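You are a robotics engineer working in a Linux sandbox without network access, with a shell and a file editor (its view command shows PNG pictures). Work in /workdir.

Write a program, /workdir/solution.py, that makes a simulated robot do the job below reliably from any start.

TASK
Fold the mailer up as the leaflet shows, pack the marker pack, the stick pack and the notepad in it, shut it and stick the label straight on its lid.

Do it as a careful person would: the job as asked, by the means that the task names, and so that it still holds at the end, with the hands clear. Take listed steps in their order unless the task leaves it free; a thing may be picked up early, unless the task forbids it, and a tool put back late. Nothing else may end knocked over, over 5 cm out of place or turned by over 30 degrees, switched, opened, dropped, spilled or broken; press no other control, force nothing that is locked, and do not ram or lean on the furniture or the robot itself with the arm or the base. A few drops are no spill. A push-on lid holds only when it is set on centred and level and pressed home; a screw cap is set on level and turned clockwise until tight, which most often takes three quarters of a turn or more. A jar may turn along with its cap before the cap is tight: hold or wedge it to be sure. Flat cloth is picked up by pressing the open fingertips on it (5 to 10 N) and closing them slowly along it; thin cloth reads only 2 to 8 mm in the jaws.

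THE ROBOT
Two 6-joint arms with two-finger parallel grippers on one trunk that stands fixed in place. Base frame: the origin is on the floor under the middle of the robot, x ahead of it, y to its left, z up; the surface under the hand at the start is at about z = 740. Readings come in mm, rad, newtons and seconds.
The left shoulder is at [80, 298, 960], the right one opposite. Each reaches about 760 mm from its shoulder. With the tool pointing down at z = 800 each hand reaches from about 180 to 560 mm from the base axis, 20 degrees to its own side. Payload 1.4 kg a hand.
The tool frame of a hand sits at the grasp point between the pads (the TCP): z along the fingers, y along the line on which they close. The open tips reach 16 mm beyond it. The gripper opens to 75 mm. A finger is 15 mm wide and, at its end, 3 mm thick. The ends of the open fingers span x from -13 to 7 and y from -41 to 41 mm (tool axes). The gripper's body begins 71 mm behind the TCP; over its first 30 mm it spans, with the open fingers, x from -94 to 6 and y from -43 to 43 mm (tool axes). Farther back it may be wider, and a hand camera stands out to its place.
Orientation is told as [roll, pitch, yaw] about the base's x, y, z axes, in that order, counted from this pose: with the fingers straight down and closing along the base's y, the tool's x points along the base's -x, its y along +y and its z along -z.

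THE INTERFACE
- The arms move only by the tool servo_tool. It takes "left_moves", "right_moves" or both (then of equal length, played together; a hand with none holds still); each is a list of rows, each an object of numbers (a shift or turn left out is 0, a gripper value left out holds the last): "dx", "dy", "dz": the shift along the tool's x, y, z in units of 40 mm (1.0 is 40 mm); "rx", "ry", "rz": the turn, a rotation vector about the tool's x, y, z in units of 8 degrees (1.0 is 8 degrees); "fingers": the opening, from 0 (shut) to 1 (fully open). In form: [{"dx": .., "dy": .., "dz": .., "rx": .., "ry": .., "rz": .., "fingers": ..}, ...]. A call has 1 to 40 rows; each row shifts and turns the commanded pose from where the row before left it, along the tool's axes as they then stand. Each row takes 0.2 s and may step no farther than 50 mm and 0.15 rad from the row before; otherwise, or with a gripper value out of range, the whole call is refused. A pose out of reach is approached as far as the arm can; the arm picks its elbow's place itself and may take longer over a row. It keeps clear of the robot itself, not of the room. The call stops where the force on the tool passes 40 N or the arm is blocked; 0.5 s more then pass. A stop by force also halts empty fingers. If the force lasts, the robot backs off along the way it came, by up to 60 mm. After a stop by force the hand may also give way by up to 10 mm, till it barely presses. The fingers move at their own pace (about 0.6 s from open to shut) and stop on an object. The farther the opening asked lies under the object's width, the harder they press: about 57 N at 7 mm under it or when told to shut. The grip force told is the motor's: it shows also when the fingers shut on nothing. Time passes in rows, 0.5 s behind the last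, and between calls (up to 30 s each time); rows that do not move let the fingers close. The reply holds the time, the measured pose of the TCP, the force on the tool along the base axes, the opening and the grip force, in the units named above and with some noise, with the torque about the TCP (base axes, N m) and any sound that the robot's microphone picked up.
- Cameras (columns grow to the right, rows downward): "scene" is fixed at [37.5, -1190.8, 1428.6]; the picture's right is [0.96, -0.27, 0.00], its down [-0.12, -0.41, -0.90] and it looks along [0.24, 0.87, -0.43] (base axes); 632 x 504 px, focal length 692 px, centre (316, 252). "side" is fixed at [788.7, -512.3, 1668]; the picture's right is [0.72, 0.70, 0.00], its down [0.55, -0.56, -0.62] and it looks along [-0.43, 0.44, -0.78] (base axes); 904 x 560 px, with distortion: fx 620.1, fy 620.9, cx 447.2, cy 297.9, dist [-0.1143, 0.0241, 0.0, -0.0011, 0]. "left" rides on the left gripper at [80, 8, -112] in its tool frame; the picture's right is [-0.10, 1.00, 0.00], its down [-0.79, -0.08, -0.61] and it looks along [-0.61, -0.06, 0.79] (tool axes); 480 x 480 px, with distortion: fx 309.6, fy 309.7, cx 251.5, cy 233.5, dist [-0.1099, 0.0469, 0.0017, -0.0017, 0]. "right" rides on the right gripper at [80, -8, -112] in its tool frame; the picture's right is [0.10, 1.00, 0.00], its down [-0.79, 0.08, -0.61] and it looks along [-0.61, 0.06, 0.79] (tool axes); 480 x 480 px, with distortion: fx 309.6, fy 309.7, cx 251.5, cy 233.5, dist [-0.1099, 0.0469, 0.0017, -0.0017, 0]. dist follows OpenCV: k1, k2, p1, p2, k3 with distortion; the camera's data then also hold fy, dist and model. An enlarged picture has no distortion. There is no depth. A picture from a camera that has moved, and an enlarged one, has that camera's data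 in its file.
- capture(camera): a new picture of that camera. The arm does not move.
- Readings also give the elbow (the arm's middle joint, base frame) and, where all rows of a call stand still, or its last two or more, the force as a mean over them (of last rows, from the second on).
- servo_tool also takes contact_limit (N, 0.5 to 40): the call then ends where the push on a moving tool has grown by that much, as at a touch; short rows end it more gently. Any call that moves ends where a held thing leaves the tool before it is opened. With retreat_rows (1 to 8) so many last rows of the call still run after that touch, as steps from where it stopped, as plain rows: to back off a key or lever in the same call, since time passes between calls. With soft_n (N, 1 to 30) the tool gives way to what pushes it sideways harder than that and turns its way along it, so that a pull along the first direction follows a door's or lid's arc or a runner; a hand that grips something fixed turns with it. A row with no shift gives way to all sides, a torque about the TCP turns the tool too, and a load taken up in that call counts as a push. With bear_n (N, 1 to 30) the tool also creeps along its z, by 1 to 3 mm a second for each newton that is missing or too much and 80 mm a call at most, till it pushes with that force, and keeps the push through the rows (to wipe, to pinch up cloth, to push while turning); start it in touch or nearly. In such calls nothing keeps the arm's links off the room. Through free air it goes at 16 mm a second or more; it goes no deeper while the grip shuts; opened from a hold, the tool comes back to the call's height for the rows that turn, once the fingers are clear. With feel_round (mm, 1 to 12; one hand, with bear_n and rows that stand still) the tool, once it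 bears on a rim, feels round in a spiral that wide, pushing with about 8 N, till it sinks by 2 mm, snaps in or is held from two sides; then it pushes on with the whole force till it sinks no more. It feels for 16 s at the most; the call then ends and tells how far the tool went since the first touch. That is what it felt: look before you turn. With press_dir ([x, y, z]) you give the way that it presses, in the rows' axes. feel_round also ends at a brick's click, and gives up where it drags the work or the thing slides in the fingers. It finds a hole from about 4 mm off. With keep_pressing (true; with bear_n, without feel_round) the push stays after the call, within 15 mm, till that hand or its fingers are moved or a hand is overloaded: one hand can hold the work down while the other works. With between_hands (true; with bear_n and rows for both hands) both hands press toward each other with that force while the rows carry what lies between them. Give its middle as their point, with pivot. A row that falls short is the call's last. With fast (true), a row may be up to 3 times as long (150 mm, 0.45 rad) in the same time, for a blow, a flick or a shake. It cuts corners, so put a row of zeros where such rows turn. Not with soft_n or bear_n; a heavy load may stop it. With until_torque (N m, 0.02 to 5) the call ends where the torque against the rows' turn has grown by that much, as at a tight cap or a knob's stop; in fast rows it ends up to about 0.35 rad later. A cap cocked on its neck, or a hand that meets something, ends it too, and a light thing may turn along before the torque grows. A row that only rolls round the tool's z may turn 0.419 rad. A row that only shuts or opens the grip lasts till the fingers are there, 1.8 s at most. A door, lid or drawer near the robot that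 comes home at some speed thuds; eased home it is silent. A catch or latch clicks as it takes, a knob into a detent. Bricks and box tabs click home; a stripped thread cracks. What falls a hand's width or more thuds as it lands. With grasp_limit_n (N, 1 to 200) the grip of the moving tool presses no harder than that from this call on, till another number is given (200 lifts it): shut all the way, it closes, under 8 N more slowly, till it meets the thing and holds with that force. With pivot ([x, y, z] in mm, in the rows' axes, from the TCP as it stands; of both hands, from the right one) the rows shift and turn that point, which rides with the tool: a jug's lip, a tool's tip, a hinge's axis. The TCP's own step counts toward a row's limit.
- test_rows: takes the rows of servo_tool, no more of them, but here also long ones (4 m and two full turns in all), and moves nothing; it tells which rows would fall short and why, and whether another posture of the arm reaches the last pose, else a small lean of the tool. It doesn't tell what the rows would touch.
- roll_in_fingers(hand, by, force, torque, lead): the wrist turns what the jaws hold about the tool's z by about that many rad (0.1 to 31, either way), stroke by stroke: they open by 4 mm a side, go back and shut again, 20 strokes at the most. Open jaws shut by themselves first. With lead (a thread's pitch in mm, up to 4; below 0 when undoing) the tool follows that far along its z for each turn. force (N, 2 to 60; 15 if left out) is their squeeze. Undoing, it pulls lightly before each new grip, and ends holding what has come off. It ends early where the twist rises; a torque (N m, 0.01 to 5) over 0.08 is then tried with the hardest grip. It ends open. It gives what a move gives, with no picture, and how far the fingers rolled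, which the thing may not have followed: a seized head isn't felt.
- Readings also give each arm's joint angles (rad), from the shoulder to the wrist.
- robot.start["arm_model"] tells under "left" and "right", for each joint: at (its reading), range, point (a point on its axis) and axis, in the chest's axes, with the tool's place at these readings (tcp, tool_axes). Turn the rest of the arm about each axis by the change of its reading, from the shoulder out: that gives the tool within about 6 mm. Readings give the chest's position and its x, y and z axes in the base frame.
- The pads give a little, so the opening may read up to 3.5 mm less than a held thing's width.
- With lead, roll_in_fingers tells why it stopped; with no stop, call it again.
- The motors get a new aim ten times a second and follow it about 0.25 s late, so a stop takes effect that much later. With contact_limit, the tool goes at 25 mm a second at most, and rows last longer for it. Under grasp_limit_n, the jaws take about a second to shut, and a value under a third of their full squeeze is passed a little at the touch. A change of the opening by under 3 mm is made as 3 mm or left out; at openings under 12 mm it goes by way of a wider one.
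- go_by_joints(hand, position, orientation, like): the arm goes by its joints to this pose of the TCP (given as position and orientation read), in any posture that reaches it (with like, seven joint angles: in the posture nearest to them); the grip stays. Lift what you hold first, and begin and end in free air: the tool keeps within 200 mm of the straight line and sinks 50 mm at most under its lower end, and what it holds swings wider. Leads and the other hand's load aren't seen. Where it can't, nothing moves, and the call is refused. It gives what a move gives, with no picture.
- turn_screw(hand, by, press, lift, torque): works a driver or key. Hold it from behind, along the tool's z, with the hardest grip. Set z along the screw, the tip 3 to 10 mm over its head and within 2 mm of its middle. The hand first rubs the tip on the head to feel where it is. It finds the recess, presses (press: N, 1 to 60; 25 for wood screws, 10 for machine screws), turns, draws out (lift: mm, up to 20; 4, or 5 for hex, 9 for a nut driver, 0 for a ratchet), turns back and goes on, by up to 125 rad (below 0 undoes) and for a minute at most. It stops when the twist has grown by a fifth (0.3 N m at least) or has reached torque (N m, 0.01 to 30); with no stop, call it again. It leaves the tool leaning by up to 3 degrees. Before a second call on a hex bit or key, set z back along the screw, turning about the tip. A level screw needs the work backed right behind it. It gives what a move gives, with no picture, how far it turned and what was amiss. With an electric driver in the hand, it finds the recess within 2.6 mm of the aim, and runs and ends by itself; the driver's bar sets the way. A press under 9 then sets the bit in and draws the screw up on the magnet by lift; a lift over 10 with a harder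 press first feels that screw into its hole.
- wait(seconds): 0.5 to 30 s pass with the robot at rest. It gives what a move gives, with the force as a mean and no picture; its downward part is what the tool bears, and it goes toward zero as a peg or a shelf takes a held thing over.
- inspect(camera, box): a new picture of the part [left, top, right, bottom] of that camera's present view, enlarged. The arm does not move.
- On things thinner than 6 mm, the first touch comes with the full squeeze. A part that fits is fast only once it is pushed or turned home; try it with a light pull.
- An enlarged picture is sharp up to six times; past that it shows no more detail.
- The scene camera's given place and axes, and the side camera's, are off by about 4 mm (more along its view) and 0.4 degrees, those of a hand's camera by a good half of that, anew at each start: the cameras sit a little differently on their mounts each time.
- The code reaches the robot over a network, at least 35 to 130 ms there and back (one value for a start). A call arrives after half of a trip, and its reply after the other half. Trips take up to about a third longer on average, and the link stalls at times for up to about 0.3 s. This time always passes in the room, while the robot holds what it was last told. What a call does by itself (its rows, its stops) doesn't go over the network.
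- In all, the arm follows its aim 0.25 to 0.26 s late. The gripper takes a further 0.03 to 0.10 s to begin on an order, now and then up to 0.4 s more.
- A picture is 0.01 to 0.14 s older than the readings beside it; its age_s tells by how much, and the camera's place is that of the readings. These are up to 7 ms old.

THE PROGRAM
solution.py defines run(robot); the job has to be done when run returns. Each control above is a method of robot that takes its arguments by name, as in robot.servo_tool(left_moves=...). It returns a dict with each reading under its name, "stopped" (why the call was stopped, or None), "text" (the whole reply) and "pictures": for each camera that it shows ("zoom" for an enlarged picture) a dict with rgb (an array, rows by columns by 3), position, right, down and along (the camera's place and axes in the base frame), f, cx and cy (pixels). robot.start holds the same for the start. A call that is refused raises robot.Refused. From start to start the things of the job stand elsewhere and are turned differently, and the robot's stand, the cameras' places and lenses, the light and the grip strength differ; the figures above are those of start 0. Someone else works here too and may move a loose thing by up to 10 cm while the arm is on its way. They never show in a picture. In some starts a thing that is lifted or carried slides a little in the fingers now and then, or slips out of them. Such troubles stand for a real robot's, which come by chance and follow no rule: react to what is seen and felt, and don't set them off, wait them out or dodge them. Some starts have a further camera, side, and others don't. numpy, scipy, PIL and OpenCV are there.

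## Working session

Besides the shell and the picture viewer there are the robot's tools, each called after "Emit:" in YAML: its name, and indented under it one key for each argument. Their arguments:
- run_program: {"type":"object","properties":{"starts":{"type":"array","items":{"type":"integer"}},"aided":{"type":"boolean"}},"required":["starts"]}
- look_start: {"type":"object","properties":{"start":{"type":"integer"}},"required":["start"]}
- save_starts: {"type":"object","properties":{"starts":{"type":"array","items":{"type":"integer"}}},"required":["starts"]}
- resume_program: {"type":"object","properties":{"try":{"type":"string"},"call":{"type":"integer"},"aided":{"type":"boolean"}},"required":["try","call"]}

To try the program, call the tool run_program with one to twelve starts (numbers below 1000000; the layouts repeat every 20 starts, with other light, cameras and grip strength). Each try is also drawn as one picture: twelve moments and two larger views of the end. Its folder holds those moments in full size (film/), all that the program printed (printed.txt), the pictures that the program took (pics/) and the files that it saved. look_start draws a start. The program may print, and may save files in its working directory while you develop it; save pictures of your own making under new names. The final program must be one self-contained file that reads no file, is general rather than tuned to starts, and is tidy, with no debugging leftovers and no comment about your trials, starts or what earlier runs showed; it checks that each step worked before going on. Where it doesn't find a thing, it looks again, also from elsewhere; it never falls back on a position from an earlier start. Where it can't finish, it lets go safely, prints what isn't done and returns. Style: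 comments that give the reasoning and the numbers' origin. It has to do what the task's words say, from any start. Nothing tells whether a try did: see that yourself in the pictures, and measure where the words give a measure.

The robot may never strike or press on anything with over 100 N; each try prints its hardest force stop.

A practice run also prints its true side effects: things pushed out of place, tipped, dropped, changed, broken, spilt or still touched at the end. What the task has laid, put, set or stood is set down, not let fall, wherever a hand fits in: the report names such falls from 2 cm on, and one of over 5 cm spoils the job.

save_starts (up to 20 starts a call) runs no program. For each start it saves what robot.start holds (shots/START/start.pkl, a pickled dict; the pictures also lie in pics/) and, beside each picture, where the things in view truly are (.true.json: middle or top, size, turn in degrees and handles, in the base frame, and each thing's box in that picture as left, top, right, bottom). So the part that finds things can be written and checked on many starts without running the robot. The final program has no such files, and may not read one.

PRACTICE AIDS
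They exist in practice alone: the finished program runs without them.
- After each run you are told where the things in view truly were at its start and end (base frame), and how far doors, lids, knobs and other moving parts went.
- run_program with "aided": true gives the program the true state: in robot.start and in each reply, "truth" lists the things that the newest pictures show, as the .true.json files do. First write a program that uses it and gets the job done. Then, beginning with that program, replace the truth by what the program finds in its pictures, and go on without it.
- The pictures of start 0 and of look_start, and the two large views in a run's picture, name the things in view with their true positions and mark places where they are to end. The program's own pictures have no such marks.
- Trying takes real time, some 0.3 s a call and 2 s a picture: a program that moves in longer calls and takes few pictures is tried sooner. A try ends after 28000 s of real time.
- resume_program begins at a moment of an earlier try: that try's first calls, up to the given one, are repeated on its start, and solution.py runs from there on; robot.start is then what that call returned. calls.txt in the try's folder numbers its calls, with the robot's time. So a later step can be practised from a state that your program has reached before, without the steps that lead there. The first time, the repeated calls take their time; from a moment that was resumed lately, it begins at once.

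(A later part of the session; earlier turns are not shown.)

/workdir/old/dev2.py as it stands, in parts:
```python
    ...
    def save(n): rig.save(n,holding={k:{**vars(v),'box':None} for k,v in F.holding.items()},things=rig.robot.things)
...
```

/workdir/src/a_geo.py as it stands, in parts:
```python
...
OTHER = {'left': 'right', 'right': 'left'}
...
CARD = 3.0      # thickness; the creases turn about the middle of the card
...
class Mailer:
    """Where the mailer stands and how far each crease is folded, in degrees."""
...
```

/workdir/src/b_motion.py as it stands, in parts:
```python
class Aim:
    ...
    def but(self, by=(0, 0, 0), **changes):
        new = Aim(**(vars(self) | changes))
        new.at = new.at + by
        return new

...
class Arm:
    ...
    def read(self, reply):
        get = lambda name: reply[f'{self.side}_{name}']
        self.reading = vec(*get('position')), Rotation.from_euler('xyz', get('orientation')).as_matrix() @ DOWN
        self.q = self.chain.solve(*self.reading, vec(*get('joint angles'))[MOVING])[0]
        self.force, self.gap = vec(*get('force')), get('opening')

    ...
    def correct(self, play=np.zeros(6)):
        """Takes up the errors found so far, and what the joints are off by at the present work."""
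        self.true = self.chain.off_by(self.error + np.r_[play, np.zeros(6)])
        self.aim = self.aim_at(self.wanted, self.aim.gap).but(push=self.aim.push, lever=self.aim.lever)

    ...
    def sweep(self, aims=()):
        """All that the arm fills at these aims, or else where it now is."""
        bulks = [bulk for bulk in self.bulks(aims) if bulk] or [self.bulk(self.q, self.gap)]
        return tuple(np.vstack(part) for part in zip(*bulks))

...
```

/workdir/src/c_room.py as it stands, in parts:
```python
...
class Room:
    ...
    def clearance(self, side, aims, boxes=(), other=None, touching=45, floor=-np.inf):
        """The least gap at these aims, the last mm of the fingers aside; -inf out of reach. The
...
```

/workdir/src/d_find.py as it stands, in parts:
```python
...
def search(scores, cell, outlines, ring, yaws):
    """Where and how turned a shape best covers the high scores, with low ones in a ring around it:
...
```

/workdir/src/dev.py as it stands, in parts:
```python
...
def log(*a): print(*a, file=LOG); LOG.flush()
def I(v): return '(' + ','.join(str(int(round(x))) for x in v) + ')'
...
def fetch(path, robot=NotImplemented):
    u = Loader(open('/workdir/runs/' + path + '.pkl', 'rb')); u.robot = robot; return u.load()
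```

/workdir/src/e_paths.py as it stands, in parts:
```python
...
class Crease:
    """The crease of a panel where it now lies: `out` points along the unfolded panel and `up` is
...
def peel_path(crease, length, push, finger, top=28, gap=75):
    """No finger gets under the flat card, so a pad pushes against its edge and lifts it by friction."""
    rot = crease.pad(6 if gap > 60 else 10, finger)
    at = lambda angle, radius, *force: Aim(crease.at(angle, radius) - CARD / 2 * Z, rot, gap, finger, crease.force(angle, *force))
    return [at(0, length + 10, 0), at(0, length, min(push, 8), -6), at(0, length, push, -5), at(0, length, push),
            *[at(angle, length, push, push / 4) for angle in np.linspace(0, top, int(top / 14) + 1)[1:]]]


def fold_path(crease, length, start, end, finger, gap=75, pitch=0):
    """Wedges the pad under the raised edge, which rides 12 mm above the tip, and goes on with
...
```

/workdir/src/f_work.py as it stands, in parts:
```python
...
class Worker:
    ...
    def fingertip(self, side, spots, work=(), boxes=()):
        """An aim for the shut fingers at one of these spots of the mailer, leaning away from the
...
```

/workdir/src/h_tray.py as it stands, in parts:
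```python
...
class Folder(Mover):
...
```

Emit:
run_program:
  starts: [1,3,6,12,16,19]
  aided: true

```text
start 1: the program ran to its end; ended at 609 s after 389 calls; force stops 0; side effects: none; picture: runs/093_start1/film.png
truly, at the start (base frame, mm): mailer middle [437.0, -112.0, 741.0], turned 2.0 degrees; marker pack middle [487.0, 335.0, 750.0], turned 25.0 degrees; mailer inside top [437.0, -108.0, 743.0], turned 2.0 degrees; stick pack middle [247.0, 209.0, 750.0], turned 148.0 degrees; notepad middle [266.0, 430.0, 749.0], turned -51.0 degrees; label middle [256.0, -389.0, 815.0], turned -79.0 degrees; mailer left outer wall middle [301.0, -117.0, 741.0], turned to 0.0 degrees (shut 90.0, open 0.0); mailer left wall top middle [265.0, -118.0, 741.0], turned to 0.0 degrees (shut 90.0, open 0.0); mailer tuck flap middle [427.0, 171.0, 741.0], turned to -0.0 degrees (shut 90.0, open 0.0); mailer left back ear middle [305.0, -21.0, 741.0], turned to 0.0 degrees (shut 90.0, open 0.0); mailer left inner wall middle [230.0, -119.0, 741.0], turned to 0.0 degrees (shut 90.0, open 0.0); mailer left lid wing middle [314.0, 77.0, 741.0], turned to 0.0 degrees (shut 90.0, open 0.0); mailer left front ear middle [312.0, -211.0, 741.0], turned to -0.0 degrees (shut 90.0, open 0.0); mailer lid middle [430.0, 80.0, 741.0], turned to 0.0 degrees (shut 90.0, open 0.0); mailer back wall middle [434.0, -15.0, 741.0], turned to -0.0 degrees (shut 90.0, open 0.0); mailer front wall middle [441.0, -208.0, 741.0], turned to 0.0 degrees (shut 90.0, open 0.0)
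truly, at the end (base frame, mm): mailer middle [413.0, 27.0, 742.0], turned -91.0 degrees; marker pack middle [512.0, 385.0, 750.0], turned 62.0 degrees; mailer inside top [417.0, 27.0, 743.0], turned -91.0 degrees; stick pack middle [392.0, 410.0, 750.0], turned 149.0 degrees; notepad middle [266.0, 430.0, 749.0], turned -51.0 degrees; label middle [256.0, -389.0, 815.0], turned -79.0 degrees; mailer right front ear middle [315.0, -100.0, 743.0], turned to 0.1 degrees (shut 90.0, open 0.0); mailer right wall top middle [410.0, -145.0, 742.0], turned to -0.0 degrees (shut 90.0, open 0.0); mailer right outer wall middle [410.0, -109.0, 742.0], turned to 0.0 degrees (shut 90.0, open 0.0); mailer right inner wall middle [409.0, -180.0, 742.0], turned to 0.0 degrees (shut 90.0, open 0.0); mailer right back ear middle [506.0, -103.0, 742.0], turned to 0.0 degrees (shut 90.0, open 0.0); mailer front wall middle [316.0, 28.0, 743.0], turned to 2.8 degrees (shut 90.0, open 0.0); mailer left front ear middle [319.0, 157.0, 743.0], turned to 0.0 degrees (shut 90.0, open 0.0); mailer back wall middle [509.0, 25.0, 742.0], turned to -0.0 degrees (shut 90.0, open 0.0); label feeder middle [296.0, -382.0, 777.0], turned -79.0 degrees; mailer right lid wing middle [603.0, -93.0, 742.0], turned to 0.0 degrees (shut 90.0, open 0.0)
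truly, parts that move: mailer left outer wall turns from 90 (shut) to 0 (open) degrees: 0 at the start, 0 to 0 on the way, 0 at the end; mailer left wall top turns from 90 (shut) to 0 (open) degrees: 0 at the start, 0 to 0.1 on the way, 0.1 at the end; mailer tuck flap turns from 90 (shut) to 0 (open) degrees: -0 at the start, -0 to -0 on the way, 0 at the end; mailer left back ear turns from 90 (shut) to 0 (open) degrees: 0 at the start, 0 to 0 on the way, 0 at the end; mailer left inner wall turns from 90 (shut) to 0 (open) degrees: 0 at the start, 0 to 0 on the way, -0 at the end; mailer left lid wing turns from 90 (shut) to 0 (open) degrees: 0 at the start, 0 to 0.1 on the way, 0.1 at the end; mailer left front ear turns from 90 (shut) to 0 (open) degrees: -0 at the start, -0 to -0 on the way, 0 at the end; mailer lid turns from 90 (shut) to 0 (open) degrees: 0 at the start, 0 to 0 on the way, -0 at the end

start 3: the program ran to its end; ended at 546 s after 392 calls; force stops 2, the hardest at 46 N; side effects: none; picture: runs/093_start3/film.png
truly, at the start (base frame, mm): mailer middle [466.0, -85.0, 741.0], turned -114.0 degrees; marker pack middle [701.0, 332.0, 750.0], turned 63.0 degrees; mailer inside top [469.0, -87.0, 743.0], turned -114.0 degrees; stick pack middle [558.0, 290.0, 750.0], turned 19.0 degrees; notepad middle [425.0, 200.0, 749.0], turned 117.0 degrees; label middle [405.0, -472.0, 815.0], turned -52.0 degrees; label feeder middle [437.0, -447.0, 777.0], turned -52.0 degrees; mailer right inner wall middle [382.0, -275.0, 741.0], turned to 0.0 degrees (shut 90.0, open 0.0); mailer right wall top middle [396.0, -243.0, 741.0], turned to 0.0 degrees (shut 90.0, open 0.0); pink display bottle middle [440.0, 836.0, 797.0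], turned -91.0 degrees; mailer right outer wall middle [411.0, -210.0, 741.0], turned to 0.0 degrees (shut 90.0, open 0.0); mailer right back ear middle [501.0, -241.0, 741.0], turned to 0.0 degrees (shut 90.0, open 0.0); mailer right front ear middle [327.0, -165.0, 741.0], turned to -0.0 degrees (shut 90.0, open 0.0); blue display bottle middle [525.0, 836.0, 797.0], turned -80.0 degrees; mailer right lid wing middle [595.0, -269.0, 741.0], turned to 0.0 degrees (shut 90.0, open 0.0)
truly, at the end (base frame, mm): mailer middle [435.0, 21.0, 741.0], turned -89.0 degrees; marker pack middle [701.0, 332.0, 750.0], turned 63.0 degrees; mailer inside top [439.0, 21.0, 743.0], turned -89.0 degrees; stick pack middle [492.0, 408.0, 750.0], turned 30.0 degrees; notepad middle [385.0, 389.0, 749.0], turned 120.0 degrees; label middle [405.0, -472.0, 815.0], turned -52.0 degrees; mailer right front ear middle [343.0, -110.0, 744.0], turned to 0.2 degrees (shut 90.0, open 0.0); mailer right wall top middle [439.0, -151.0, 742.0], turned to 0.2 degrees (shut 90.0, open 0.0); mailer right outer wall middle [438.0, -115.0, 742.0], turned to 0.0 degrees (shut 90.0, open 0.0); mailer right inner wall middle [439.0, -186.0, 742.0], turned to 0.1 degrees (shut 90.0, open 0.0); mailer front wall middle [339.0, 19.0, 744.0], turned to 5.0 degrees (shut 90.0, open 0.0); mailer right back ear middle [533.0, -106.0, 742.0], turned to 0.1 degrees (shut 90.0, open 0.0); mailer left front ear middle [337.0, 148.0, 744.0], turned to 0.1 degrees (shut 90.0, open 0.0); mailer back wall middle [532.0, 23.0, 741.0], turned to -0.0 degrees (shut 90.0, open 0.0); mailer right lid wing middle [630.0, -91.0, 742.0], turned to 0.0 degrees (shut 90.0, open 0.0); mailer left outer wall middle [432.0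, 157.0, 742.0], turned to 0.0 degrees (shut 90.0, open 0.0)
truly, parts that move: mailer right inner wall turns from 90 (shut) to 0 (open) degrees: 0 at the start, 0 to 0.1 on the way, 0.1 at the end; mailer right wall top turns from 90 (shut) to 0 (open) degrees: 0 at the start, -0.1 to 0.2 on the way, 0.2 at the end; mailer right outer wall turns from 90 (shut) to 0 (open) degrees: 0 at the start, 0 to 0 on the way, 0 at the end; mailer right back ear turns from 90 (shut) to 0 (open) degrees: 0 at the start, 0 to 0.1 on the way, 0.1 at the end; mailer right front ear turns from 90 (shut) to 0 (open) degrees: -0 at the start, -0 to 0.2 on the way, 0.2 at the end; mailer right lid wing turns from 90 (shut) to 0 (open) degrees: 0 at the start, 0 to 0 on the way, 0 at the end; mailer left front ear turns from 90 (shut) to 0 (open) degrees: -0 at the start, -0 to 0.1 on the way, 0.1 at the end; mailer front wall turns from 90 (shut) to 0 (open) degrees: 0 at the start, -0.1 to 20 on the way, 5 at the end

start 6: the program ran to its end; ended at 1005 s after 562 calls; force stops 16, the hardest at 64 N; side effects: wj mailer left back ear is still touched; wj mailer lid is still touched; picture: runs/093_start6/film.png
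truly, at the start (base frame, mm): mailer middle [293.0, 50.0, 741.0], turned -97.0 degrees; marker pack middle [367.0, 360.0, 750.0], turned -5.0 degrees; mailer inside top [297.0, 50.0, 743.0], turned -97.0 degrees; stick pack middle [522.0, 384.0, 750.0], turned 75.0 degrees; notepad middle [349.0, 489.0, 749.0], turned 118.0 degrees; label middle [268.0, -364.0, 815.0], turned -70.0 degrees; mailer front wall middle [197.0, 63.0, 741.0], turned to 0.0 degrees (shut 90.0, open 0.0); mailer right outer wall middle [275.0, -85.0, 741.0], turned to 0.0 degrees (shut 90.0, open 0.0); mailer left inner wall middle [319.0, 256.0, 741.0], turned to 0.0 degrees (shut 90.0, open 0.0); mailer right front ear middle [182.0, -65.0, 741.0], turned to -0.0 degrees (shut 90.0, open 0.0); mailer back wall middle [389.0, 38.0, 741.0], turned to -0.0 degrees (shut 90.0, open 0.0); mailer right wall top middle [271.0, -120.0, 741.0], turned to 0.0 degrees (shut 90.0, open 0.0); mailer left wall top middle [315.0, 221.0, 741.0], turned to 0.0 degrees (shut 90.0, open 0.0); mailer right back ear middle [371.0, -89.0, 741.0], turned to 0.0 degrees (shut 90.0, open 0.0); mailer right inner wall middle [266.0, -155.0, 741.0], turned to 0.0 degrees (shut 90.0, open 0.0); mailer left outer wall middle [310.0, 185.0, 741.0], turned to 0.0 degrees (shut 90.0, open 0.0)
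truly, at the end (base frame, mm): mailer middle [338.0, 9.0, 742.0], turned -96.0 degrees; marker pack middle [367.0, 360.0, 750.0], turned -5.0 degrees; mailer inside top [342.0, 9.0, 743.0], turned -96.0 degrees; stick pack middle [522.0, 384.0, 750.0], turned 75.0 degrees; notepad middle [349.0, 489.0, 749.0], turned 118.0 degrees; label middle [268.0, -364.0, 815.0], turned -70.0 degrees; mailer left back ear middle [384.0, 103.0, 773.0], turned to 93.1 degrees (shut 90.0, open 0.0); mailer left outer wall middle [353.0, 142.0, 752.0], turned to 19.5 degrees (shut 90.0, open 0.0); mailer left front ear middle [314.0, 112.0, 773.0], turned to 90.1 degrees (shut 90.0, open 0.0); mailer left wall top middle [356.0, 176.0, 765.0], turned to 3.1 degrees (shut 90.0, open 0.0); mailer left inner wall middle [358.0, 193.0, 794.0], turned to 40.1 degrees (shut 90.0, open 0.0); mailer left lid wing middle [425.0, 116.0, 869.0], turned to -1.0 degrees (shut 90.0, open 0.0); mailer back wall middle [402.0, 2.0, 774.0], turned to 88.6 degrees (shut 90.0, open 0.0); mailer front wall middle [274.0, 16.0, 774.0], turned to 89.8 degrees (shut 90.0, open 0.0); mailer lid middle [412.0, 1.0, 868.0], turned to -6.9 degrees (shut 90.0, open 0.0); mailer right lid wing middle [399.0, -115.0, 869.0], turned to 0.9 degrees (shut 90.0, open 0.0)
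truly, parts that move: mailer front wall turns from 90 (shut) to 0 (open) degrees: 0 at the start, 0 to 153.5 on the way, 89.8 at the end; mailer right outer wall turns from 90 (shut) to 0 (open) degrees: 0 at the start, 0 to 50.3 on the way, 7.5 at the end; mailer left inner wall turns from 90 (shut) to 0 (open) degrees: 0 at the start, 0 to 72.3 on the way, 40.1 at the end; mailer right front ear turns from 90 (shut) to 0 (open) degrees: -0 at the start, -53.7 to 156.3 on the way, 81.6 at the end; mailer back wall turns from 90 (shut) to 0 (open) degrees: -0 at the start, -0 to 89.2 on the way, 88.6 at the end; mailer right wall top turns from 90 (shut) to 0 (open) degrees: 0 at the start, -1.3 to 14.3 on the way, 3.5 at the end; mailer left wall top turns from 90 (shut) to 0 (open) degrees: 0 at the start, -0.1 to 15 on the way, 3.1 at the end; mailer right back ear turns from 90 (shut) to 0 (open) degrees: 0 at the start, 0 to 160.7 on the way, 89.5 at the end

start 12: the program ran to its end; ended at 1482 s after 830 calls; force stops 2, the hardest at 52 N; side effects: none; picture: runs/093_start12/film.png
truly, at the start (base frame, mm): mailer middle [433.0, 134.0, 741.0], turned 136.0 degrees; marker pack middle [467.0, 450.0, 750.0], turned -79.0 degrees; mailer inside top [430.0, 131.0, 743.0], turned 136.0 degrees; stick pack middle [200.0, 309.0, 750.0], turned -99.0 degrees; notepad middle [276.0, 427.0, 749.0], turned -102.0 degrees; label middle [352.0, -286.0, 815.0], turned -63.0 degrees; mailer lid middle [300.0, -3.0, 741.0], turned to 0.0 degrees (shut 90.0, open 0.0); mailer right lid wing middle [215.0, 77.0, 741.0], turned to 0.0 degrees (shut 90.0, open 0.0); mailer tuck flap middle [236.0, -69.0, 741.0], turned to -0.0 degrees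 (shut 90.0, open 0.0); mailer back wall middle [366.0, 65.0, 741.0], turned to -0.0 degrees (shut 90.0, open 0.0); mailer right back ear middle [274.0, 155.0, 741.0], turned to 0.0 degrees (shut 90.0, open 0.0); mailer left lid wing middle [382.0, -85.0, 741.0], turned to 0.0 degrees (shut 90.0, open 0.0); mailer right inner wall middle [284.0, 278.0, 741.0], turned to 0.0 degrees (shut 90.0, open 0.0); mailer right wall top middle [310.0, 254.0, 741.0], turned to 0.0 degrees (shut 90.0, open 0.0); mailer left back ear middle [459.0, -24.0, 741.0], turned to 0.0 degrees (shut 90.0, open 0.0); mailer right front ear middle [407.0, 292.0, 741.0], turned to -0.0 degrees (shut 90.0, open 0.0)
truly, at the end (base frame, mm): mailer middle [393.0, 153.0, 741.0], turned -96.0 degrees; marker pack middle [417.0, 149.0, 753.0], turned -94.0 degrees; mailer inside top [397.0, 153.0, 743.0], turned -96.0 degrees; stick pack middle [200.0, 309.0, 750.0], turned -99.0 degrees; notepad middle [276.0, 427.0, 749.0], turned -102.0 degrees; label middle [352.0, -286.0, 815.0], turned -63.0 degrees; label feeder middle [388.0, -268.0, 777.0], turned -63.0 degrees; mailer left front ear middle [369.0, 257.0, 773.0], turned to 89.6 degrees (shut 90.0, open 0.0); mailer front wall middle [329.0, 160.0, 774.0], turned to 89.9 degrees (shut 90.0, open 0.0); mailer left wall top middle [404.0, 253.0, 806.0], turned to 92.9 degrees (shut 90.0, open 0.0); mailer left outer wall middle [404.0, 256.0, 774.0], turned to 89.6 degrees (shut 90.0, open 0.0); mailer left inner wall middle [404.0, 249.0, 774.0], turned to 86.5 degrees (shut 90.0, open 0.0); mailer left lid wing middle [472.0, 261.0, 870.0], turned to -0.2 degrees (shut 90.0, open 0.0); mailer left back ear middle [439.0, 249.0, 773.0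], turned to 89.6 degrees (shut 90.0, open 0.0); mailer tuck flap middle [462.0, 145.0, 960.0], turned to 0.0 degrees (shut 90.0, open 0.0); mailer lid middle [459.0, 146.0, 869.0], turned to -0.9 degrees (shut 90.0, open 0.0)
truly, parts that move: mailer lid turns from 90 (shut) to 0 (open) degrees: 0 at the start, -2.2 to 0 on the way, -0.9 at the end; mailer right lid wing turns from 90 (shut) to 0 (open) degrees: 0 at the start, 0 to 0.6 on the way, 0.5 at the end; mailer tuck flap turns from 90 (shut) to 0 (open) degrees: -0 at the start, -0 to -0 on the way, 0 at the end; mailer back wall turns from 90 (shut) to 0 (open) degrees: -0 at the start, -0 to 89.3 on the way, 89.3 at the end; mailer right back ear turns from 90 (shut) to 0 (open) degrees: 0 at the start, 0 to 157.1 on the way, 89.6 at the end; mailer left lid wing turns from 90 (shut) to 0 (open) degrees: 0 at the start, -0.2 to 1.3 on the way, -0.2 at the end; mailer right inner wall turns from 90 (shut) to 0 (open) degrees: 0 at the start, 0 to 130.9 on the way, 85.8 at the end; mailer right wall top turns from 90 (shut) to 0 (open) degrees: 0 at the start, -0.1 to 93.9 on the way, 93.6 at the end

start 16: the program ran to its end; ended at 1119 s after 618 calls; force stops 0; side effects: none; picture: runs/093_start16/film.png
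truly, at the start (base frame, mm): mailer middle [456.0, 111.0, 741.0], turned -111.0 degrees; marker pack middle [626.0, 427.0, 750.0], turned 85.0 degrees; mailer inside top [460.0, 109.0, 743.0], turned -111.0 degrees; stick pack middle [388.0, 360.0, 750.0], turned 128.0 degrees; notepad middle [677.0, 264.0, 749.0], turned 146.0 degrees; label middle [419.0, -369.0, 815.0], turned -82.0 degrees; mailer right front ear middle [322.0, 24.0, 741.0], turned to -0.0 degrees (shut 90.0, open 0.0); mailer right inner wall middle [383.0, -83.0, 741.0], turned to 0.0 degrees (shut 90.0, open 0.0); mailer right wall top middle [395.0, -50.0, 741.0], turned to 0.0 degrees (shut 90.0, open 0.0); mailer right outer wall middle [408.0, -16.0, 741.0], turned to 0.0 degrees (shut 90.0, open 0.0); mailer left front ear middle [413.0, 265.0, 741.0], turned to -0.0 degrees (shut 90.0, open 0.0); mailer front wall middle [366.0, 145.0, 741.0], turned to 0.0 degrees (shut 90.0, open 0.0); mailer right back ear middle [500.0, -43.0, 741.0], turned to 0.0 degrees (shut 90.0, open 0.0); mailer left outer wall middle [505.0, 238.0, 741.0], turned to 0.0 degrees (shut 90.0, open 0.0); mailer left wall top middle [518.0, 271.0, 741.0], turned to 0.0 degrees (shut 90.0, open 0.0); mailer left inner wall middle [530.0, 304.0, 741.0], turned to 0.0 degrees (shut 90.0, open 0.0)
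truly, at the end (base frame, mm): mailer middle [395.0, 66.0, 741.0], turned -88.0 degrees; marker pack middle [530.0, 405.0, 750.0], turned 84.0 degrees; mailer inside top [399.0, 66.0, 743.0], turned -88.0 degrees; stick pack middle [367.0, 406.0, 750.0], turned 4.0 degrees; notepad middle [457.0, 413.0, 749.0], turned 147.0 degrees; label middle [419.0, -369.0, 815.0], turned -82.0 degrees; mailer right wall top middle [397.0, -35.0, 807.0], turned to 87.7 degrees (shut 90.0, open 0.0); mailer right front ear middle [362.0, -35.0, 773.0], turned to 89.6 degrees (shut 90.0, open 0.0); mailer right outer wall middle [397.0, -38.0, 774.0], turned to 89.6 degrees (shut 90.0, open 0.0); mailer right inner wall middle [397.0, -31.0, 775.0], turned to 91.6 degrees (shut 90.0, open 0.0); mailer right lid wing middle [465.0, -49.0, 870.0], turned to -1.1 degrees (shut 90.0, open 0.0); mailer right back ear middle [433.0, -34.0, 773.0], turned to 89.6 degrees (shut 90.0, open 0.0); mailer front wall middle [330.0, 64.0, 774.0], turned to 89.8 degrees (shut 90.0, open 0.0); mailer lid middle [462.0, 67.0, 869.0], turned to -1.1 degrees (shut 90.0, open 0.0); mailer tuck flap middle [465.0, 67.0, 960.0], turned to -0.0 degrees (shut 90.0, open 0.0); mailer back wall middle [459.0, 67.0, 774.0], turned to 89.1 degrees (shut 90.0, open 0.0)
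truly, parts that move: mailer right front ear turns from 90 (shut) to 0 (open) degrees: -0 at the start, -44 to 157.2 on the way, 89.6 at the end; mailer right inner wall turns from 90 (shut) to 0 (open) degrees: 0 at the start, 0 to 131.4 on the way, 91.6 at the end; mailer right wall top turns from 90 (shut) to 0 (open) degrees: 0 at the start, -0.1 to 88.7 on the way, 87.7 at the end; mailer right outer wall turns from 90 (shut) to 0 (open) degrees: 0 at the start, 0 to 90.5 on the way, 89.6 at the end; mailer left front ear turns from 90 (shut) to 0 (open) degrees: -0 at the start, -44 to 157.9 on the way, 89.6 at the end; mailer front wall turns from 90 (shut) to 0 (open) degrees: 0 at the start, -5.9 to 150.9 on the way, 89.8 at the end; mailer right back ear turns from 90 (shut) to 0 (open) degrees: 0 at the start, 0 to 158.2 on the way, 89.6 at the end; mailer left outer wall turns from 90 (shut) to 0 (open) degrees: 0 at the start, 0 to 90.5 on the way, 89.6 at the end

start 19: the program ran to its end; ended at 1541 s after 933 calls; force stops 2, the hardest at 47 N; side effects: none; picture: runs/093_start19/film.png
truly, at the start (base frame, mm): mailer middle [441.0, 41.0, 741.0], turned -94.0 degrees; marker pack middle [404.0, 420.0, 750.0], turned 45.0 degrees; mailer inside top [445.0, 41.0, 743.0], turned -94.0 degrees; stick pack middle [544.0, 448.0, 750.0], turned 0.0 degrees; notepad middle [583.0, 337.0, 749.0], turned 23.0 degrees; label middle [503.0, -336.0, 815.0], turned -74.0 degrees; mailer right front ear middle [337.0, -81.0, 741.0], turned to -0.0 degrees (shut 90.0, open 0.0); mailer front wall middle [345.0, 48.0, 741.0], turned to 0.0 degrees (shut 90.0, open 0.0); mailer right outer wall middle [432.0, -95.0, 741.0],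 turned to 0.0 degrees (shut 90.0, open 0.0); mailer right wall top middle [429.0, -131.0, 741.0], turned to 0.0 degrees (shut 90.0, open 0.0); mailer right inner wall middle [427.0, -166.0, 741.0], turned to 0.0 degrees (shut 90.0, open 0.0); mailer left front ear middle [355.0, 176.0, 741.0], turned to -0.0 degrees (shut 90.0, open 0.0); mailer right back ear middle [527.0, -94.0, 741.0], turned to 0.0 degrees (shut 90.0, open 0.0); mailer back wall middle [538.0, 34.0, 741.0], turned to -0.0 degrees (shut 90.0, open 0.0); mailer left outer wall middle [451.0, 177.0, 741.0], turned to 0.0 degrees (shut 90.0, open 0.0); mailer left wall top middle [453.0, 212.0, 741.0], turned to 0.0 degrees (shut 90.0, open 0.0)
truly, at the end (base frame, mm): mailer middle [434.0, 5.0, 741.0], turned -79.0 degrees; marker pack middle [468.0, 15.0, 753.0], turned -80.0 degrees; mailer inside top [438.0, 6.0, 743.0], turned -79.0 degrees; stick pack middle [417.0, 3.0, 753.0], turned -81.0 degrees; notepad middle [433.0, 9.0, 773.0], turned -77.0 degrees; label middle [440.0, -20.0, 806.0], turned -79.0 degrees; mailer left wall top middle [415.0, 103.0, 807.0], turned to 88.2 degrees (shut 90.0, open 0.0); mailer left front ear middle [380.0, 96.0, 773.0], turned to 89.6 degrees (shut 90.0, open 0.0); label feeder middle [542.0, -325.0, 777.0], turned -74.0 degrees; mailer left outer wall middle [414.0, 106.0, 774.0], turned to 89.6 degrees (shut 90.0, open 0.0); mailer left inner wall middle [416.0, 99.0, 775.0], turned to 91.2 degrees (shut 90.0, open 0.0); mailer right front ear middle [419.0, -100.0, 773.0], turned to 89.6 degrees (shut 90.0, open 0.0); mailer left lid wing middle [417.0, 94.0, 780.0], turned to 92.9 degrees (shut 90.0, open 0.0); mailer right wall top middle [454.0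, -94.0, 807.0], turned to 87.3 degrees (shut 90.0, open 0.0); mailer left back ear middle [449.0, 110.0, 772.0], turned to 89.6 degrees (shut 90.0, open 0.0); mailer right outer wall middle [454.0, -97.0, 774.0], turned to 89.6 degrees (shut 90.0, open 0.0)
truly, parts that move: mailer right front ear turns from 90 (shut) to 0 (open) degrees: -0 at the start, -48.5 to 156.8 on the way, 89.6 at the end; mailer front wall turns from 90 (shut) to 0 (open) degrees: 0 at the start, 0 to 152 on the way, 89.4 at the end; mailer right outer wall turns from 90 (shut) to 0 (open) degrees: 0 at the start, 0 to 90.5 on the way, 89.6 at the end; mailer right wall top turns from 90 (shut) to 0 (open) degrees: 0 at the start, -0.1 to 88.8 on the way, 87.3 at the end; mailer right inner wall turns from 90 (shut) to 0 (open) degrees: 0 at the start, 0 to 129.6 on the way, 92.1 at the end; mailer left front ear turns from 90 (shut) to 0 (open) degrees: -0 at the start, -48.5 to 157 on the way, 89.6 at the end; mailer right back ear turns from 90 (shut) to 0 (open) degrees: 0 at the start, 0 to 158.2 on the way, 89.6 at the end; mailer back wall turns from 90 (shut) to 0 (open) degrees: -0 at the start, -0 to 91 on the way, 90.9 at the end
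```

```bash
cd /workdir; tail -30 mon.log | cut -c1-120 | awk 'NR%5==0'; for s in 1 3; do echo "## $s"; cut -c1-200 runs/093_start$s/log.txt | tail -42; done
```

```text
## 1
  #321 peel l(33,-164,131) e(38,-43,107) F(1,-1,0) o36 r(28,23,-2) e(3,-2,-4) F(1,0,30) o0    > 
  #323 SHORT left hand : row 1 (row 1: the arm would meet the other arm; short by 20.0 mm and 0.105 rad) peel<attempt<achieve<front_wall {'l': '(58,24,96,56,103,22)', 'r': '(25,82,32,87,63,109)'}
  #323 SHORT right hand : row 1 (row 1: the arm would meet the other arm; short by 5.0 mm and 0.017 rad) peel<attempt<achieve<front_wall {'l': '(58,24,96,56,103,22)', 'r': '(25,82,32,87,63,109)'}
  #324 peel l(33,-164,131) e(38,-14,123) F(0,0,0) o36 r(28,22,-2) e(3,-3,-4) F(-1,3,29) o0    > 
 #330 look3 [414,26,-91] e(-1,1)+0.2 sh0.92 front=3-0
  #331 let_go r(23,31,32) e(-3,5,-1) F(1,-1,0) o0  IK12  > 
 #341 look4 [414,26,-91] e(-2,1)+0.2 sh0.92 front=3-1 frontE-=0+0 frontE+=0+0
  #343 travel r(23,31,26) e(-2,6,-2) F(3,-6,1) o0  IK6  > 
  #347 SHORT left hand : row 10 (row 10: the arm would meet the other arm; short by 5.0 mm and 0.087 rad) travel<peel<attempt<achieve {'l': '(58,23,96,56,103,23)', 'r': '(25,83,30,87,64,109)'}
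  #348 travel l(33,-164,132) e(38,-25,112) F(-1,-2,1) o36    > 
  #350 SHORT left hand : row 1 (row 1: the arm would meet the other arm; short by 15.0 mm and 0.122 rad) travel<peel<attempt<achieve {'l': '(58,23,97,56,103,22)', 'r': '(25,83,30,87,64,109)'}
  #351 travel l(33,-164,131) e(38,-26,111) F(0,0,2) o36    > 
  #352 SHORT left hand : row 1 (row 1: the arm would meet the other arm; short by 15.0 mm and 0.105 rad) touch<touch<peel {'l': '(58,23,97,56,103,22)', 'r': '(25,83,30,87,64,109)'}
  #353 touch l(33,-164,131) e(38,-26,126) F(0,0,2) o36    > 
  #354 SHORT left hand : row 1 (row 1: the arm would meet the other arm; short by 16.0 mm and 0.105 rad) touch<touch<peel {'l': '(58,23,97,56,103,22)', 'r': '(25,83,30,87,64,109)'}
  #355 touch l(33,-164,131) e(38,-26,128) F(0,0,1) o36    > 
  #356 SHORT left hand : row 1 (row 1: the arm would meet the other arm; short by 14.0 mm and 0.105 rad) touch<touch<peel {'l': '(58,23,97,56,103,22)', 'r': '(25,83,30,87,64,109)'}
  #357 touch l(33,-164,131) e(38,-26,130) F(0,0,1) o36    > 
  #358 SHORT left hand : row 1 (row 1: the arm would meet the other arm; short by 14.0 mm and 0.105 rad) touch<touch<peel {'l': '(58,23,97,56,103,22)', 'r': '(25,83,30,87,64,109)'}
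  #359 touch l(33,-164,131) e(38,-26,132) F(0,-1,0) o36    > at=(414,27,-91,0)
  #360 SHORT left hand : row 1 (row 1: the arm would meet the other arm; short by 14.0 mm and 0.105 rad) touch<touch<peel {'l': '(58,23,97,56,103,22)', 'r': '(25,83,30,87,64,109)'}
  #361 touch l(33,-164,131) e(38,-26,134) F(-1,0,0) o36    > 
  #362 SHORT left hand : row 1 (row 1: the arm would meet the other arm; short by 14.0 mm and 0.105 rad) touch<touch<peel {'l': '(58,23,97,56,103,22)', 'r': '(25,83,30,87,64,109)'}
  #363 touch l(33,-164,131) e(38,-26,136) F(0,0,1) o36    > 
  #364 SHORT left hand : row 1 (row 1: the arm would meet the other arm; short by 15.0 mm and 0.105 rad) touch<touch<peel {'l': '(58,23,97,56,103,22)', 'r': '(25,83,30,87,64,109)'}
  #365 touch l(33,-164,131) e(38,-26,138) F(0,0,1) o36    > 
  #366 SHORT left hand : row 1 (row 1: the arm would meet the other arm; short by 15.0 mm and 0.105 rad) touch<touch<peel {'l': '(58,23,97,56,103,22)', 'r': '(25,83,30,87,64,109)'}
  #367 touch l(33,-164,131) e(38,-26,140) F(1,0,0) o36    > 
  #367 touch left None
  #368 SHORT left hand : row 1 (row 1: the arm would meet the other arm; short by 8.0 mm and 0.052 rad) peel<attempt<achieve {'l': '(58,23,97,56,103,22)', 'r': '(25,83,30,87,64,109)'}
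  #369 peel l(33,-164,131) e(38,-36,137) F(0,-1,0) o36    > 
  #370 SHORT left hand : row 1 (row 1: the arm would meet the other arm; short by 11.0 mm and 0.052 rad) peel<attempt<achieve<front_wall {'l': '(58,23,97,56,103,22)', 'r': '(25,83,30,87,64,109)'}
  #371 peel l(33,-164,130) e(38,-36,136) F(-1,-1,0) o36 r(28,25,-3) e(3,0,-6) F(1,0,30) o0    > 
  #372 STOP: stopped in row 3 (left hand): the arm was blocked (arm near the other arm); the commanded pose is no
  #372 peel l(32,-163,126) e(37,-42,102) F(0,1,-1) o36 r(25,26,5) e(0,1,2) F(3,-5,7) o0    > 
  #374 STOP: stopped in row 1 (left hand): the arm was blocked (arm near the other arm); the commanded pose is no
  #374 SHORT left hand : row 1 (row 1: the arm would meet the other arm; short by 15.0 mm and 0.122 rad) peel<attempt<achieve<front_wall {'l': '(58,23,98,55,103,21)', 'r': '(25,82,31,87,62,109)'}
  #374 peel l(31,-164,126) e(36,-13,117) F(1,0,0) o36 r(25,26,7) e(0,1,4) F(0,0,2) o0   left hand out of reach, approached as far as the arm can: row 1 (row 1: the arm would meet > at=(413,27,-91,0)
 #379 look3 [413,27,-91] e(-1,2)+0.2 sh0.91 front=3-0
  #380 let_go r(22,32,29) e(-3,7,-4) F(-2,5,-2) o0  IK10  > 
 #389 look4 [413,27,-91] e(-1,0)+0.1 sh0.92 front=3-1 frontE-=0+0 frontE+=0+0
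UNFINISHED could not raise the front wall
## 3
  #320 peel l(26,-188,147) e(31,-60,153) F(-4,-4,2) o36 r(28,21,-2) e(3,-4,-4) F(1,1,30) o0   the right forearm leant on something, up to 12 N > 
  #321 STOP: stopped in row 3 (left hand): the arm was blocked (forearm on the other arm); the commanded pose is 
  #321 peel l(24,-186,139) e(29,-65,115) F(-1,0,-2) o36 r(26,23,5) e(1,-2,3) F(4,-3,7) o0   the left forearm leant on something, up to 15 N > 
  #323 SHORT left hand : row 1 (row 1: the arm would meet the other arm; short by 14.0 mm and 0.105 rad) peel<attempt<achieve<front_wall {'l': '(63,20,98,52,105,37)', 'r': '(25,68,55,51,51,-16)'}
  #323 SHORT right hand : row 1 (row 1: the arm would meet the other arm; short by 4.0 mm and 0.017 rad) peel<attempt<achieve<front_wall {'l': '(63,20,98,52,105,37)', 'r': '(25,68,55,51,51,-16)'}
  #324 peel l(23,-186,139) e(28,-35,131) F(-3,-2,0) o36 r(26,23,5) e(1,-2,3) F(1,6,8) o0    > 
  #326 SHORT left hand : row 2 (row 2: the arm would meet the other arm; short by 8.0 mm and 0.122 rad) travel<take_from<views_of_box<track {'l': '(63,20,97,54,105,42)', 'r': '(25,68,55,51,51,-16)'}
  #327 travel l(7,-177,147) e(-20,-19,-28) F(0,0,-3) o36    > 
 #333 look3 [435,21,-89] e(1,0)+0.1 sh0.85 front=5-0
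 #343 look4 [435,21,-89] e(1,0)+0.1 sh0.87 front=5-0 frontE-=0+0 frontE+=0+0
  #348 SHORT left hand : row 7 (row 7: the arm would meet the other arm; short by 7.0 mm and 0.122 rad) travel<peel<attempt<achieve {'l': '(63,19,97,53,106,51)', 'r': '(25,69,55,51,53,-16)'}
  #349 travel l(35,-176,152) e(40,-38,132) F(-2,-3,3) o36   the left forearm leant on something, up to 8 N > 
  #351 SHORT left hand : row 2 (row 2: the arm would meet the other arm; short by 6.0 mm and 0.07 rad) travel<peel<attempt<achieve {'l': '(63,19,97,53,106,48)', 'r': '(25,69,55,51,53,-16)'}
  #352 travel l(33,-177,151) e(38,-38,131) F(-4,-3,-1) o36   the left forearm leant on something, up to 6 N > 
  #353 SHORT left hand : row 1 (row 1: the arm would meet the other arm; short by 15.0 mm and 0.122 rad) touch<touch<peel {'l': '(63,19,97,53,106,48)', 'r': '(25,69,55,51,53,-16)'}
  #354 touch l(32,-177,151) e(37,-38,146) F(-4,-2,0) o36   the right forearm leant on something, up to 7 N > 
  #355 SHORT left hand : row 1 (row 1: the arm would meet the other arm; short by 15.0 mm and 0.122 rad) touch<touch<peel {'l': '(63,19,97,53,106,48)', 'r': '(25,69,55,51,53,-16)'}
  #356 touch l(32,-177,152) e(37,-38,149) F(-3,-3,1) o36   the right forearm leant on something, up to 7 N > 
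  #357 SHORT left hand : row 1 (row 1: the arm would meet the other arm; short by 15.0 mm and 0.122 rad) touch<touch<peel {'l': '(63,19,97,53,106,48)', 'r': '(25,69,55,51,53,-16)'}
  #358 touch l(32,-177,152) e(37,-38,151) F(-3,-1,0) o36   the right forearm leant on something, up to 7 N > 
  #359 SHORT left hand : row 1 (row 1: the arm would meet the other arm; short by 15.0 mm and 0.122 rad) touch<touch<peel {'l': '(63,19,97,53,106,48)', 'r': '(25,69,55,51,53,-16)'}
  #360 touch l(32,-177,152) e(37,-38,153) F(-3,-2,0) o36   the right forearm leant on something, up to 7 N > 
  #361 SHORT left hand : row 1 (row 1: the arm would meet the other arm; short by 15.0 mm and 0.122 rad) touch<touch<peel {'l': '(63,19,97,53,106,48)', 'r': '(25,69,55,51,53,-16)'}
  #362 touch l(32,-177,152) e(37,-38,155) F(-3,-3,0) o36   the right forearm leant on something, up to 7 N > 
  #363 SHORT left hand : row 1 (row 1: the arm would meet the other arm; short by 14.0 mm and 0.105 rad) touch<touch<peel {'l': '(63,19,97,53,106,48)', 'r': '(25,69,55,51,53,-16)'}
  #364 touch l(32,-177,152) e(37,-38,157) F(-3,-2,1) o36   the right forearm leant on something, up to 7 N > 
  #365 SHORT left hand : row 1 (row 1: the arm would meet the other arm; short by 15.0 mm and 0.105 rad) touch<touch<peel {'l': '(63,19,97,53,106,48)', 'r': '(25,69,55,51,53,-16)'}
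  #366 touch l(32,-177,152) e(37,-38,159) F(-2,-3,0) o36   the right forearm leant on something, up to 7 N > 
  #367 SHORT left hand : row 1 (row 1: the arm would meet the other arm; short by 15.0 mm and 0.105 rad) touch<touch<peel {'l': '(63,19,97,53,106,48)', 'r': '(25,69,55,51,53,-16)'}
  #368 touch l(32,-177,152) e(37,-38,161) F(-2,-2,0) o36   the right forearm leant on something, up to 7 N > 
  #368 touch left None
  #369 SHORT left hand : row 1 (row 1: the arm would meet the other arm; short by 9.0 mm and 0.052 rad) peel<attempt<achieve {'l': '(63,19,97,53,106,48)', 'r': '(25,69,55,51,53,-16)'}
  #370 peel l(32,-177,152) e(37,-48,158) F(-3,-2,0) o36   the right forearm leant on something, up to 7 N > 
  #371 STOP: stopped in row 1 (left hand): the arm was blocked (forearm on the other arm); the commanded pose is 
  #371 peel l(32,-177,152) e(37,-49,158) F(1,0,1) o36 r(28,23,5) e(3,-2,2) F(2,1,7) o0   the right forearm leant on something, up to 9 N > 
  #372 SHORT left hand : row 1 (row 1: the arm would meet the other arm; short by 6.0 mm and 0.035 rad) peel<attempt<achieve<front_wall {'l': '(63,19,97,53,106,48)', 'r': '(25,68,55,52,52,-16)'}
  #373 peel l(32,-177,152) e(37,-56,128) F(0,0,0) o36 r(28,22,5) e(3,-3,2) F(1,7,9) o0    > 
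  #375 SHORT left hand : row 1 (row 1: the arm would meet the other arm; short by 18.0 mm and 0.105 rad) peel<attempt<achieve<front_wall {'l': '(63,19,97,53,106,48)', 'r': '(25,68,55,51,52,-16)'}
  #376 peel l(32,-177,152) e(37,-27,144) F(0,0,0) o36 r(28,23,5) e(3,-2,2) F(3,-2,8) o0    > 
 #382 look3 [435,21,-89] e(1,0)+0.1 sh0.86 front=5-0
 #392 look4 [435,21,-89] e(1,0)+0.1 sh0.86 front=5-0 frontE-=0+0 frontE+=0+0
UNFINISHED could not raise the front wall
```

```bash
cd /workdir && cat > lg.sh <<'E'
#!/bin/bash
# lg.sh RUN START [from-regex] [to-regex]; collapses repeats. env W width, T lines
cd /workdir; d=runs/$(printf %03d $((10#$1)))_start$2
python3 - "$d" "${3:-.}" "${4:-NEVER}" <<'P' | cut -c1-${W:-170} | head -${T:-45}
import sys,re
L=open(sys.argv[1]+'/log.txt').read().split('\n'); on=False; seen={}
for l in L:
    on=on or re.search(sys.argv[2],l)
    if not on: continue
    if l.startswith('=='): seen={}
    if l.startswith('  #') and ('SHORT' in l or 'STOP' in l or not VERB if (VERB:=bool(__import__('os').environ.get('V'))) or 1 else 0):
        k=re.sub(r'[-\d.]+','',l)[:24]; seen[k]=seen.get(k,0)+1
        if seen[k]>2 and not VERB: continue
    print(l.replace('the arm ','').replace('; the commanded pose is no','').replace('stopped in ','').replace('<attempt<achieve',''))
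    if re.search(sys.argv[3],l): break
P
E
./lg.sh 93 1 . 'front=' ; echo; ./lg.sh 93 3 . 'front='
```

```text
== survey done, call 110, 124s real, cpu 15, clock 163
 #113 stick pack seen (245,210,148) err (-2,1,0) z10 t0
 #126 stick pack seen (390,411,151) err (-2,1,2) z10 t0
 #129 marker pack seen (486,340,22) err (-2,5,-4) z10 t0
 #142 marker pack seen (515,390,56) err (3,5,-6) z10 t0
 #150 look4 [437,-112,2] e(2,2)+0.1 sh0.89 
 #169 look4 [407,-125,-40] e(0,2)+0.3 sh0.92 
 #187 look4 [363,-27,-81] e(-2,1)-0.3 sh0.90 
 #204 look4 [401,17,-91] e(-2,2)-0.0 sh0.92 
== lay done, call 204, 277s real, cpu 26, clock 320
  #215 touch left -0.2
  #218 SHORT left hand : row 5 (row 5: would meet the other arm; short by 5.0 mm and 0.0 rad) peel<front_wall {'l': '(55,36,105,29,105,-42)', 'r': '(25,75,47,80,63,108)'}
  #219 peel l(2,-75,36) e(7,46,6) F(1,0,-2) o36 r(26,18,-3) e(1,-7,-5) F(1,7,27) o0    > at=(401,19,-91,0) front=3 L=(256,-389,815,-79,0,814,816)

  #21 STOP: stopped (left hand): the force on the tool passed its limit at 40 N (the readings are from after the
== survey done, call 110, 126s real, cpu 14, clock 164
 #113 notepad seen (429,200,120) err (1,-1,-2) z9 t0
  #115 STOP: row 2 (left hand): the force on the tool passed its limit at 46 N (the readings are from 
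  #115 carry l(-236,-119,-4) e(11,30,-10) F(2,4,18) o74    > at=(466,-85,-114,0) L=(405,-472,815,-52,0,814,816)
 #120 notepad seen (425,205,120) err (-3,4,-1) z9 t0
 #123 notepad seen (430,199,121) err (2,-2,0) z9 t0
 #136 notepad seen (380,395,120) err (-5,6,0) z9 t0
 #139 stick pack seen (565,296,21) err (7,6,2) z10 t0
 #152 stick pack seen (485,414,26) err (-7,6,-4) z10 t0
 #160 look4 [466,-85,-114] e(1,0)+0.1 sh0.90 
 #177 look4 [403,15,-93] e(0,0)-0.4 sh0.92 
 #194 look4 [402,16,-91] e(1,-1)-0.4 sh0.92 
== lay done, call 194, 242s real, cpu 21, clock 294
 #211 look4 [419,17,-89] e(1,-1)+0.0 sh0.92 
  #220 touch left -3.8
  #226 SHORT left hand : row 6 (row 6: would meet the other arm; short by 7.0 mm and 0.122 rad) travel<take_from<views_of_box<track {'l': '(62,25,103,41,99,-14)', 'r': '(
  #227 travel l(-5,-138,96) e(-32,20,-78) F(-2,0,-1) o36    > at=(421,17,-90,0) front=6 top-=1
```

```bash
cd /workdir && cat > k6.py <<'E'
exec(open('vis.py').read())
rig,room,eyes,spy=fetch('093_start1/cp_lay'); F=Folder(rig,room,eyes); room.things={}
for a in rig.arms.values(): a.error[:]=0; a.correct()
def test(X_,Y_,yaw,px,spot,gap=36,side='left',fx=-80):
    room.box=box=Mailer(X_,Y_,yaw); f=-1
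    peel=peel_path(Crease(box,'front',px),64,14,f,gap=gap); fold=fold_path(Crease(box,'front',fx),64,12,130,f,45)
    clear = peel[-1].but(12 * Crease(box,'front',px).out, push=0 * Z)
    out=[]
    for work in (peel+[clear],fold):
        aim=F.fingertip(OTHER[side],[(*spot,CARD)],work)
        out.append(room.clearance(OTHER[side],[aim.but(push=-30*Z)],[box],rig.arms[side].sweep(work)))
    return I(np.clip(out,-99,99))
for X_ in (350,385,410,435):
  for Y_,yaw in ((15,-90),(15,-105),(15,-76),(80,-90),(150,-96)):
    print(X_,Y_,yaw,[test(X_,Y_,yaw,px,spot) for px,spot in ((-5,(25,25)),(-20,(25,25)),(-40,(25,25)),(-60,(25,25)))])
E
time python3 k6.py
```

```text
350 15 -90 ['(26,25)', '(27,25)', '(25,25)', '(26,25)']
350 15 -105 ['(27,25)', '(26,25)', '(31,25)', '(25,25)']
350 15 -76 ['(33,25)', '(29,25)', '(28,25)', '(28,25)']
350 80 -90 ['(23,25)', '(25,25)', '(23,25)', '(27,25)']
350 150 -96 ['(25,25)', '(26,25)', '(32,25)', '(28,25)']
385 15 -90 ['(23,25)', '(26,25)', '(31,25)', '(29,25)']
385 15 -105 ['(28,25)', '(27,25)', '(29,25)', '(30,25)']
385 15 -76 ['(26,25)', '(33,25)', '(26,25)', '(25,25)']
385 80 -90 ['(27,25)', '(31,25)', '(28,25)', '(28,25)']
385 150 -96 ['(26,25)', '(28,25)', '(30,25)', '(27,25)']
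410 15 -90 ['(26,25)', '(31,25)', '(29,25)', '(27,25)']
410 15 -105 ['(25,25)', '(29,25)', '(27,25)', '(29,25)']
410 15 -76 ['(20,25)', '(25,25)', '(23,25)', '(22,25)']
410 80 -90 ['(23,25)', '(30,25)', '(26,25)', '(27,25)']
410 150 -96 ['(26,25)', '(26,25)', '(26,25)', '(26,25)']
435 15 -90 ['(19,25)', '(20,25)', '(27,25)', '(29,25)']
435 15 -105 ['(27,25)', '(25,25)', '(24,25)', '(29,25)']
435 15 -76 ['(15,25)', '(16,25)', '(23,25)', '(23,25)']
435 80 -90 ['(25,25)', '(26,25)', '(25,25)', '(26,25)']
435 150 -96 ['(19,25)', '(19,25)', '(26,25)', '(30,25)']
real	3m9.804s
user	2m53.088s
sys	0m16.839s
```

```bash
cd /workdir && ls runs/093_start1/film | head -20; python3 -c "
from PIL import Image
import glob
f=sorted(glob.glob('/workdir/runs/093_start1/film/*'))
print(Image.open(f[0]).size)
ims=[Image.open(x).convert('RGB') for x in (f[7],f[9])]
w,h=ims[0].size
o=Image.new('RGB',(2*w,h)); [o.paste(i,(k*w,0)) for k,i in enumerate(ims)]; o.thumbnail((1400,700)); o.save('/workdir/v/a.png')"
```

```text
00_0s.png
01_22s.png
02_45s.png
03_88s.png
04_116s.png
05_146s.png
06_188s.png
07_235s.png
08_293s.png
09_405s.png
10_502s.png
11_609s.png
(640, 400)
```

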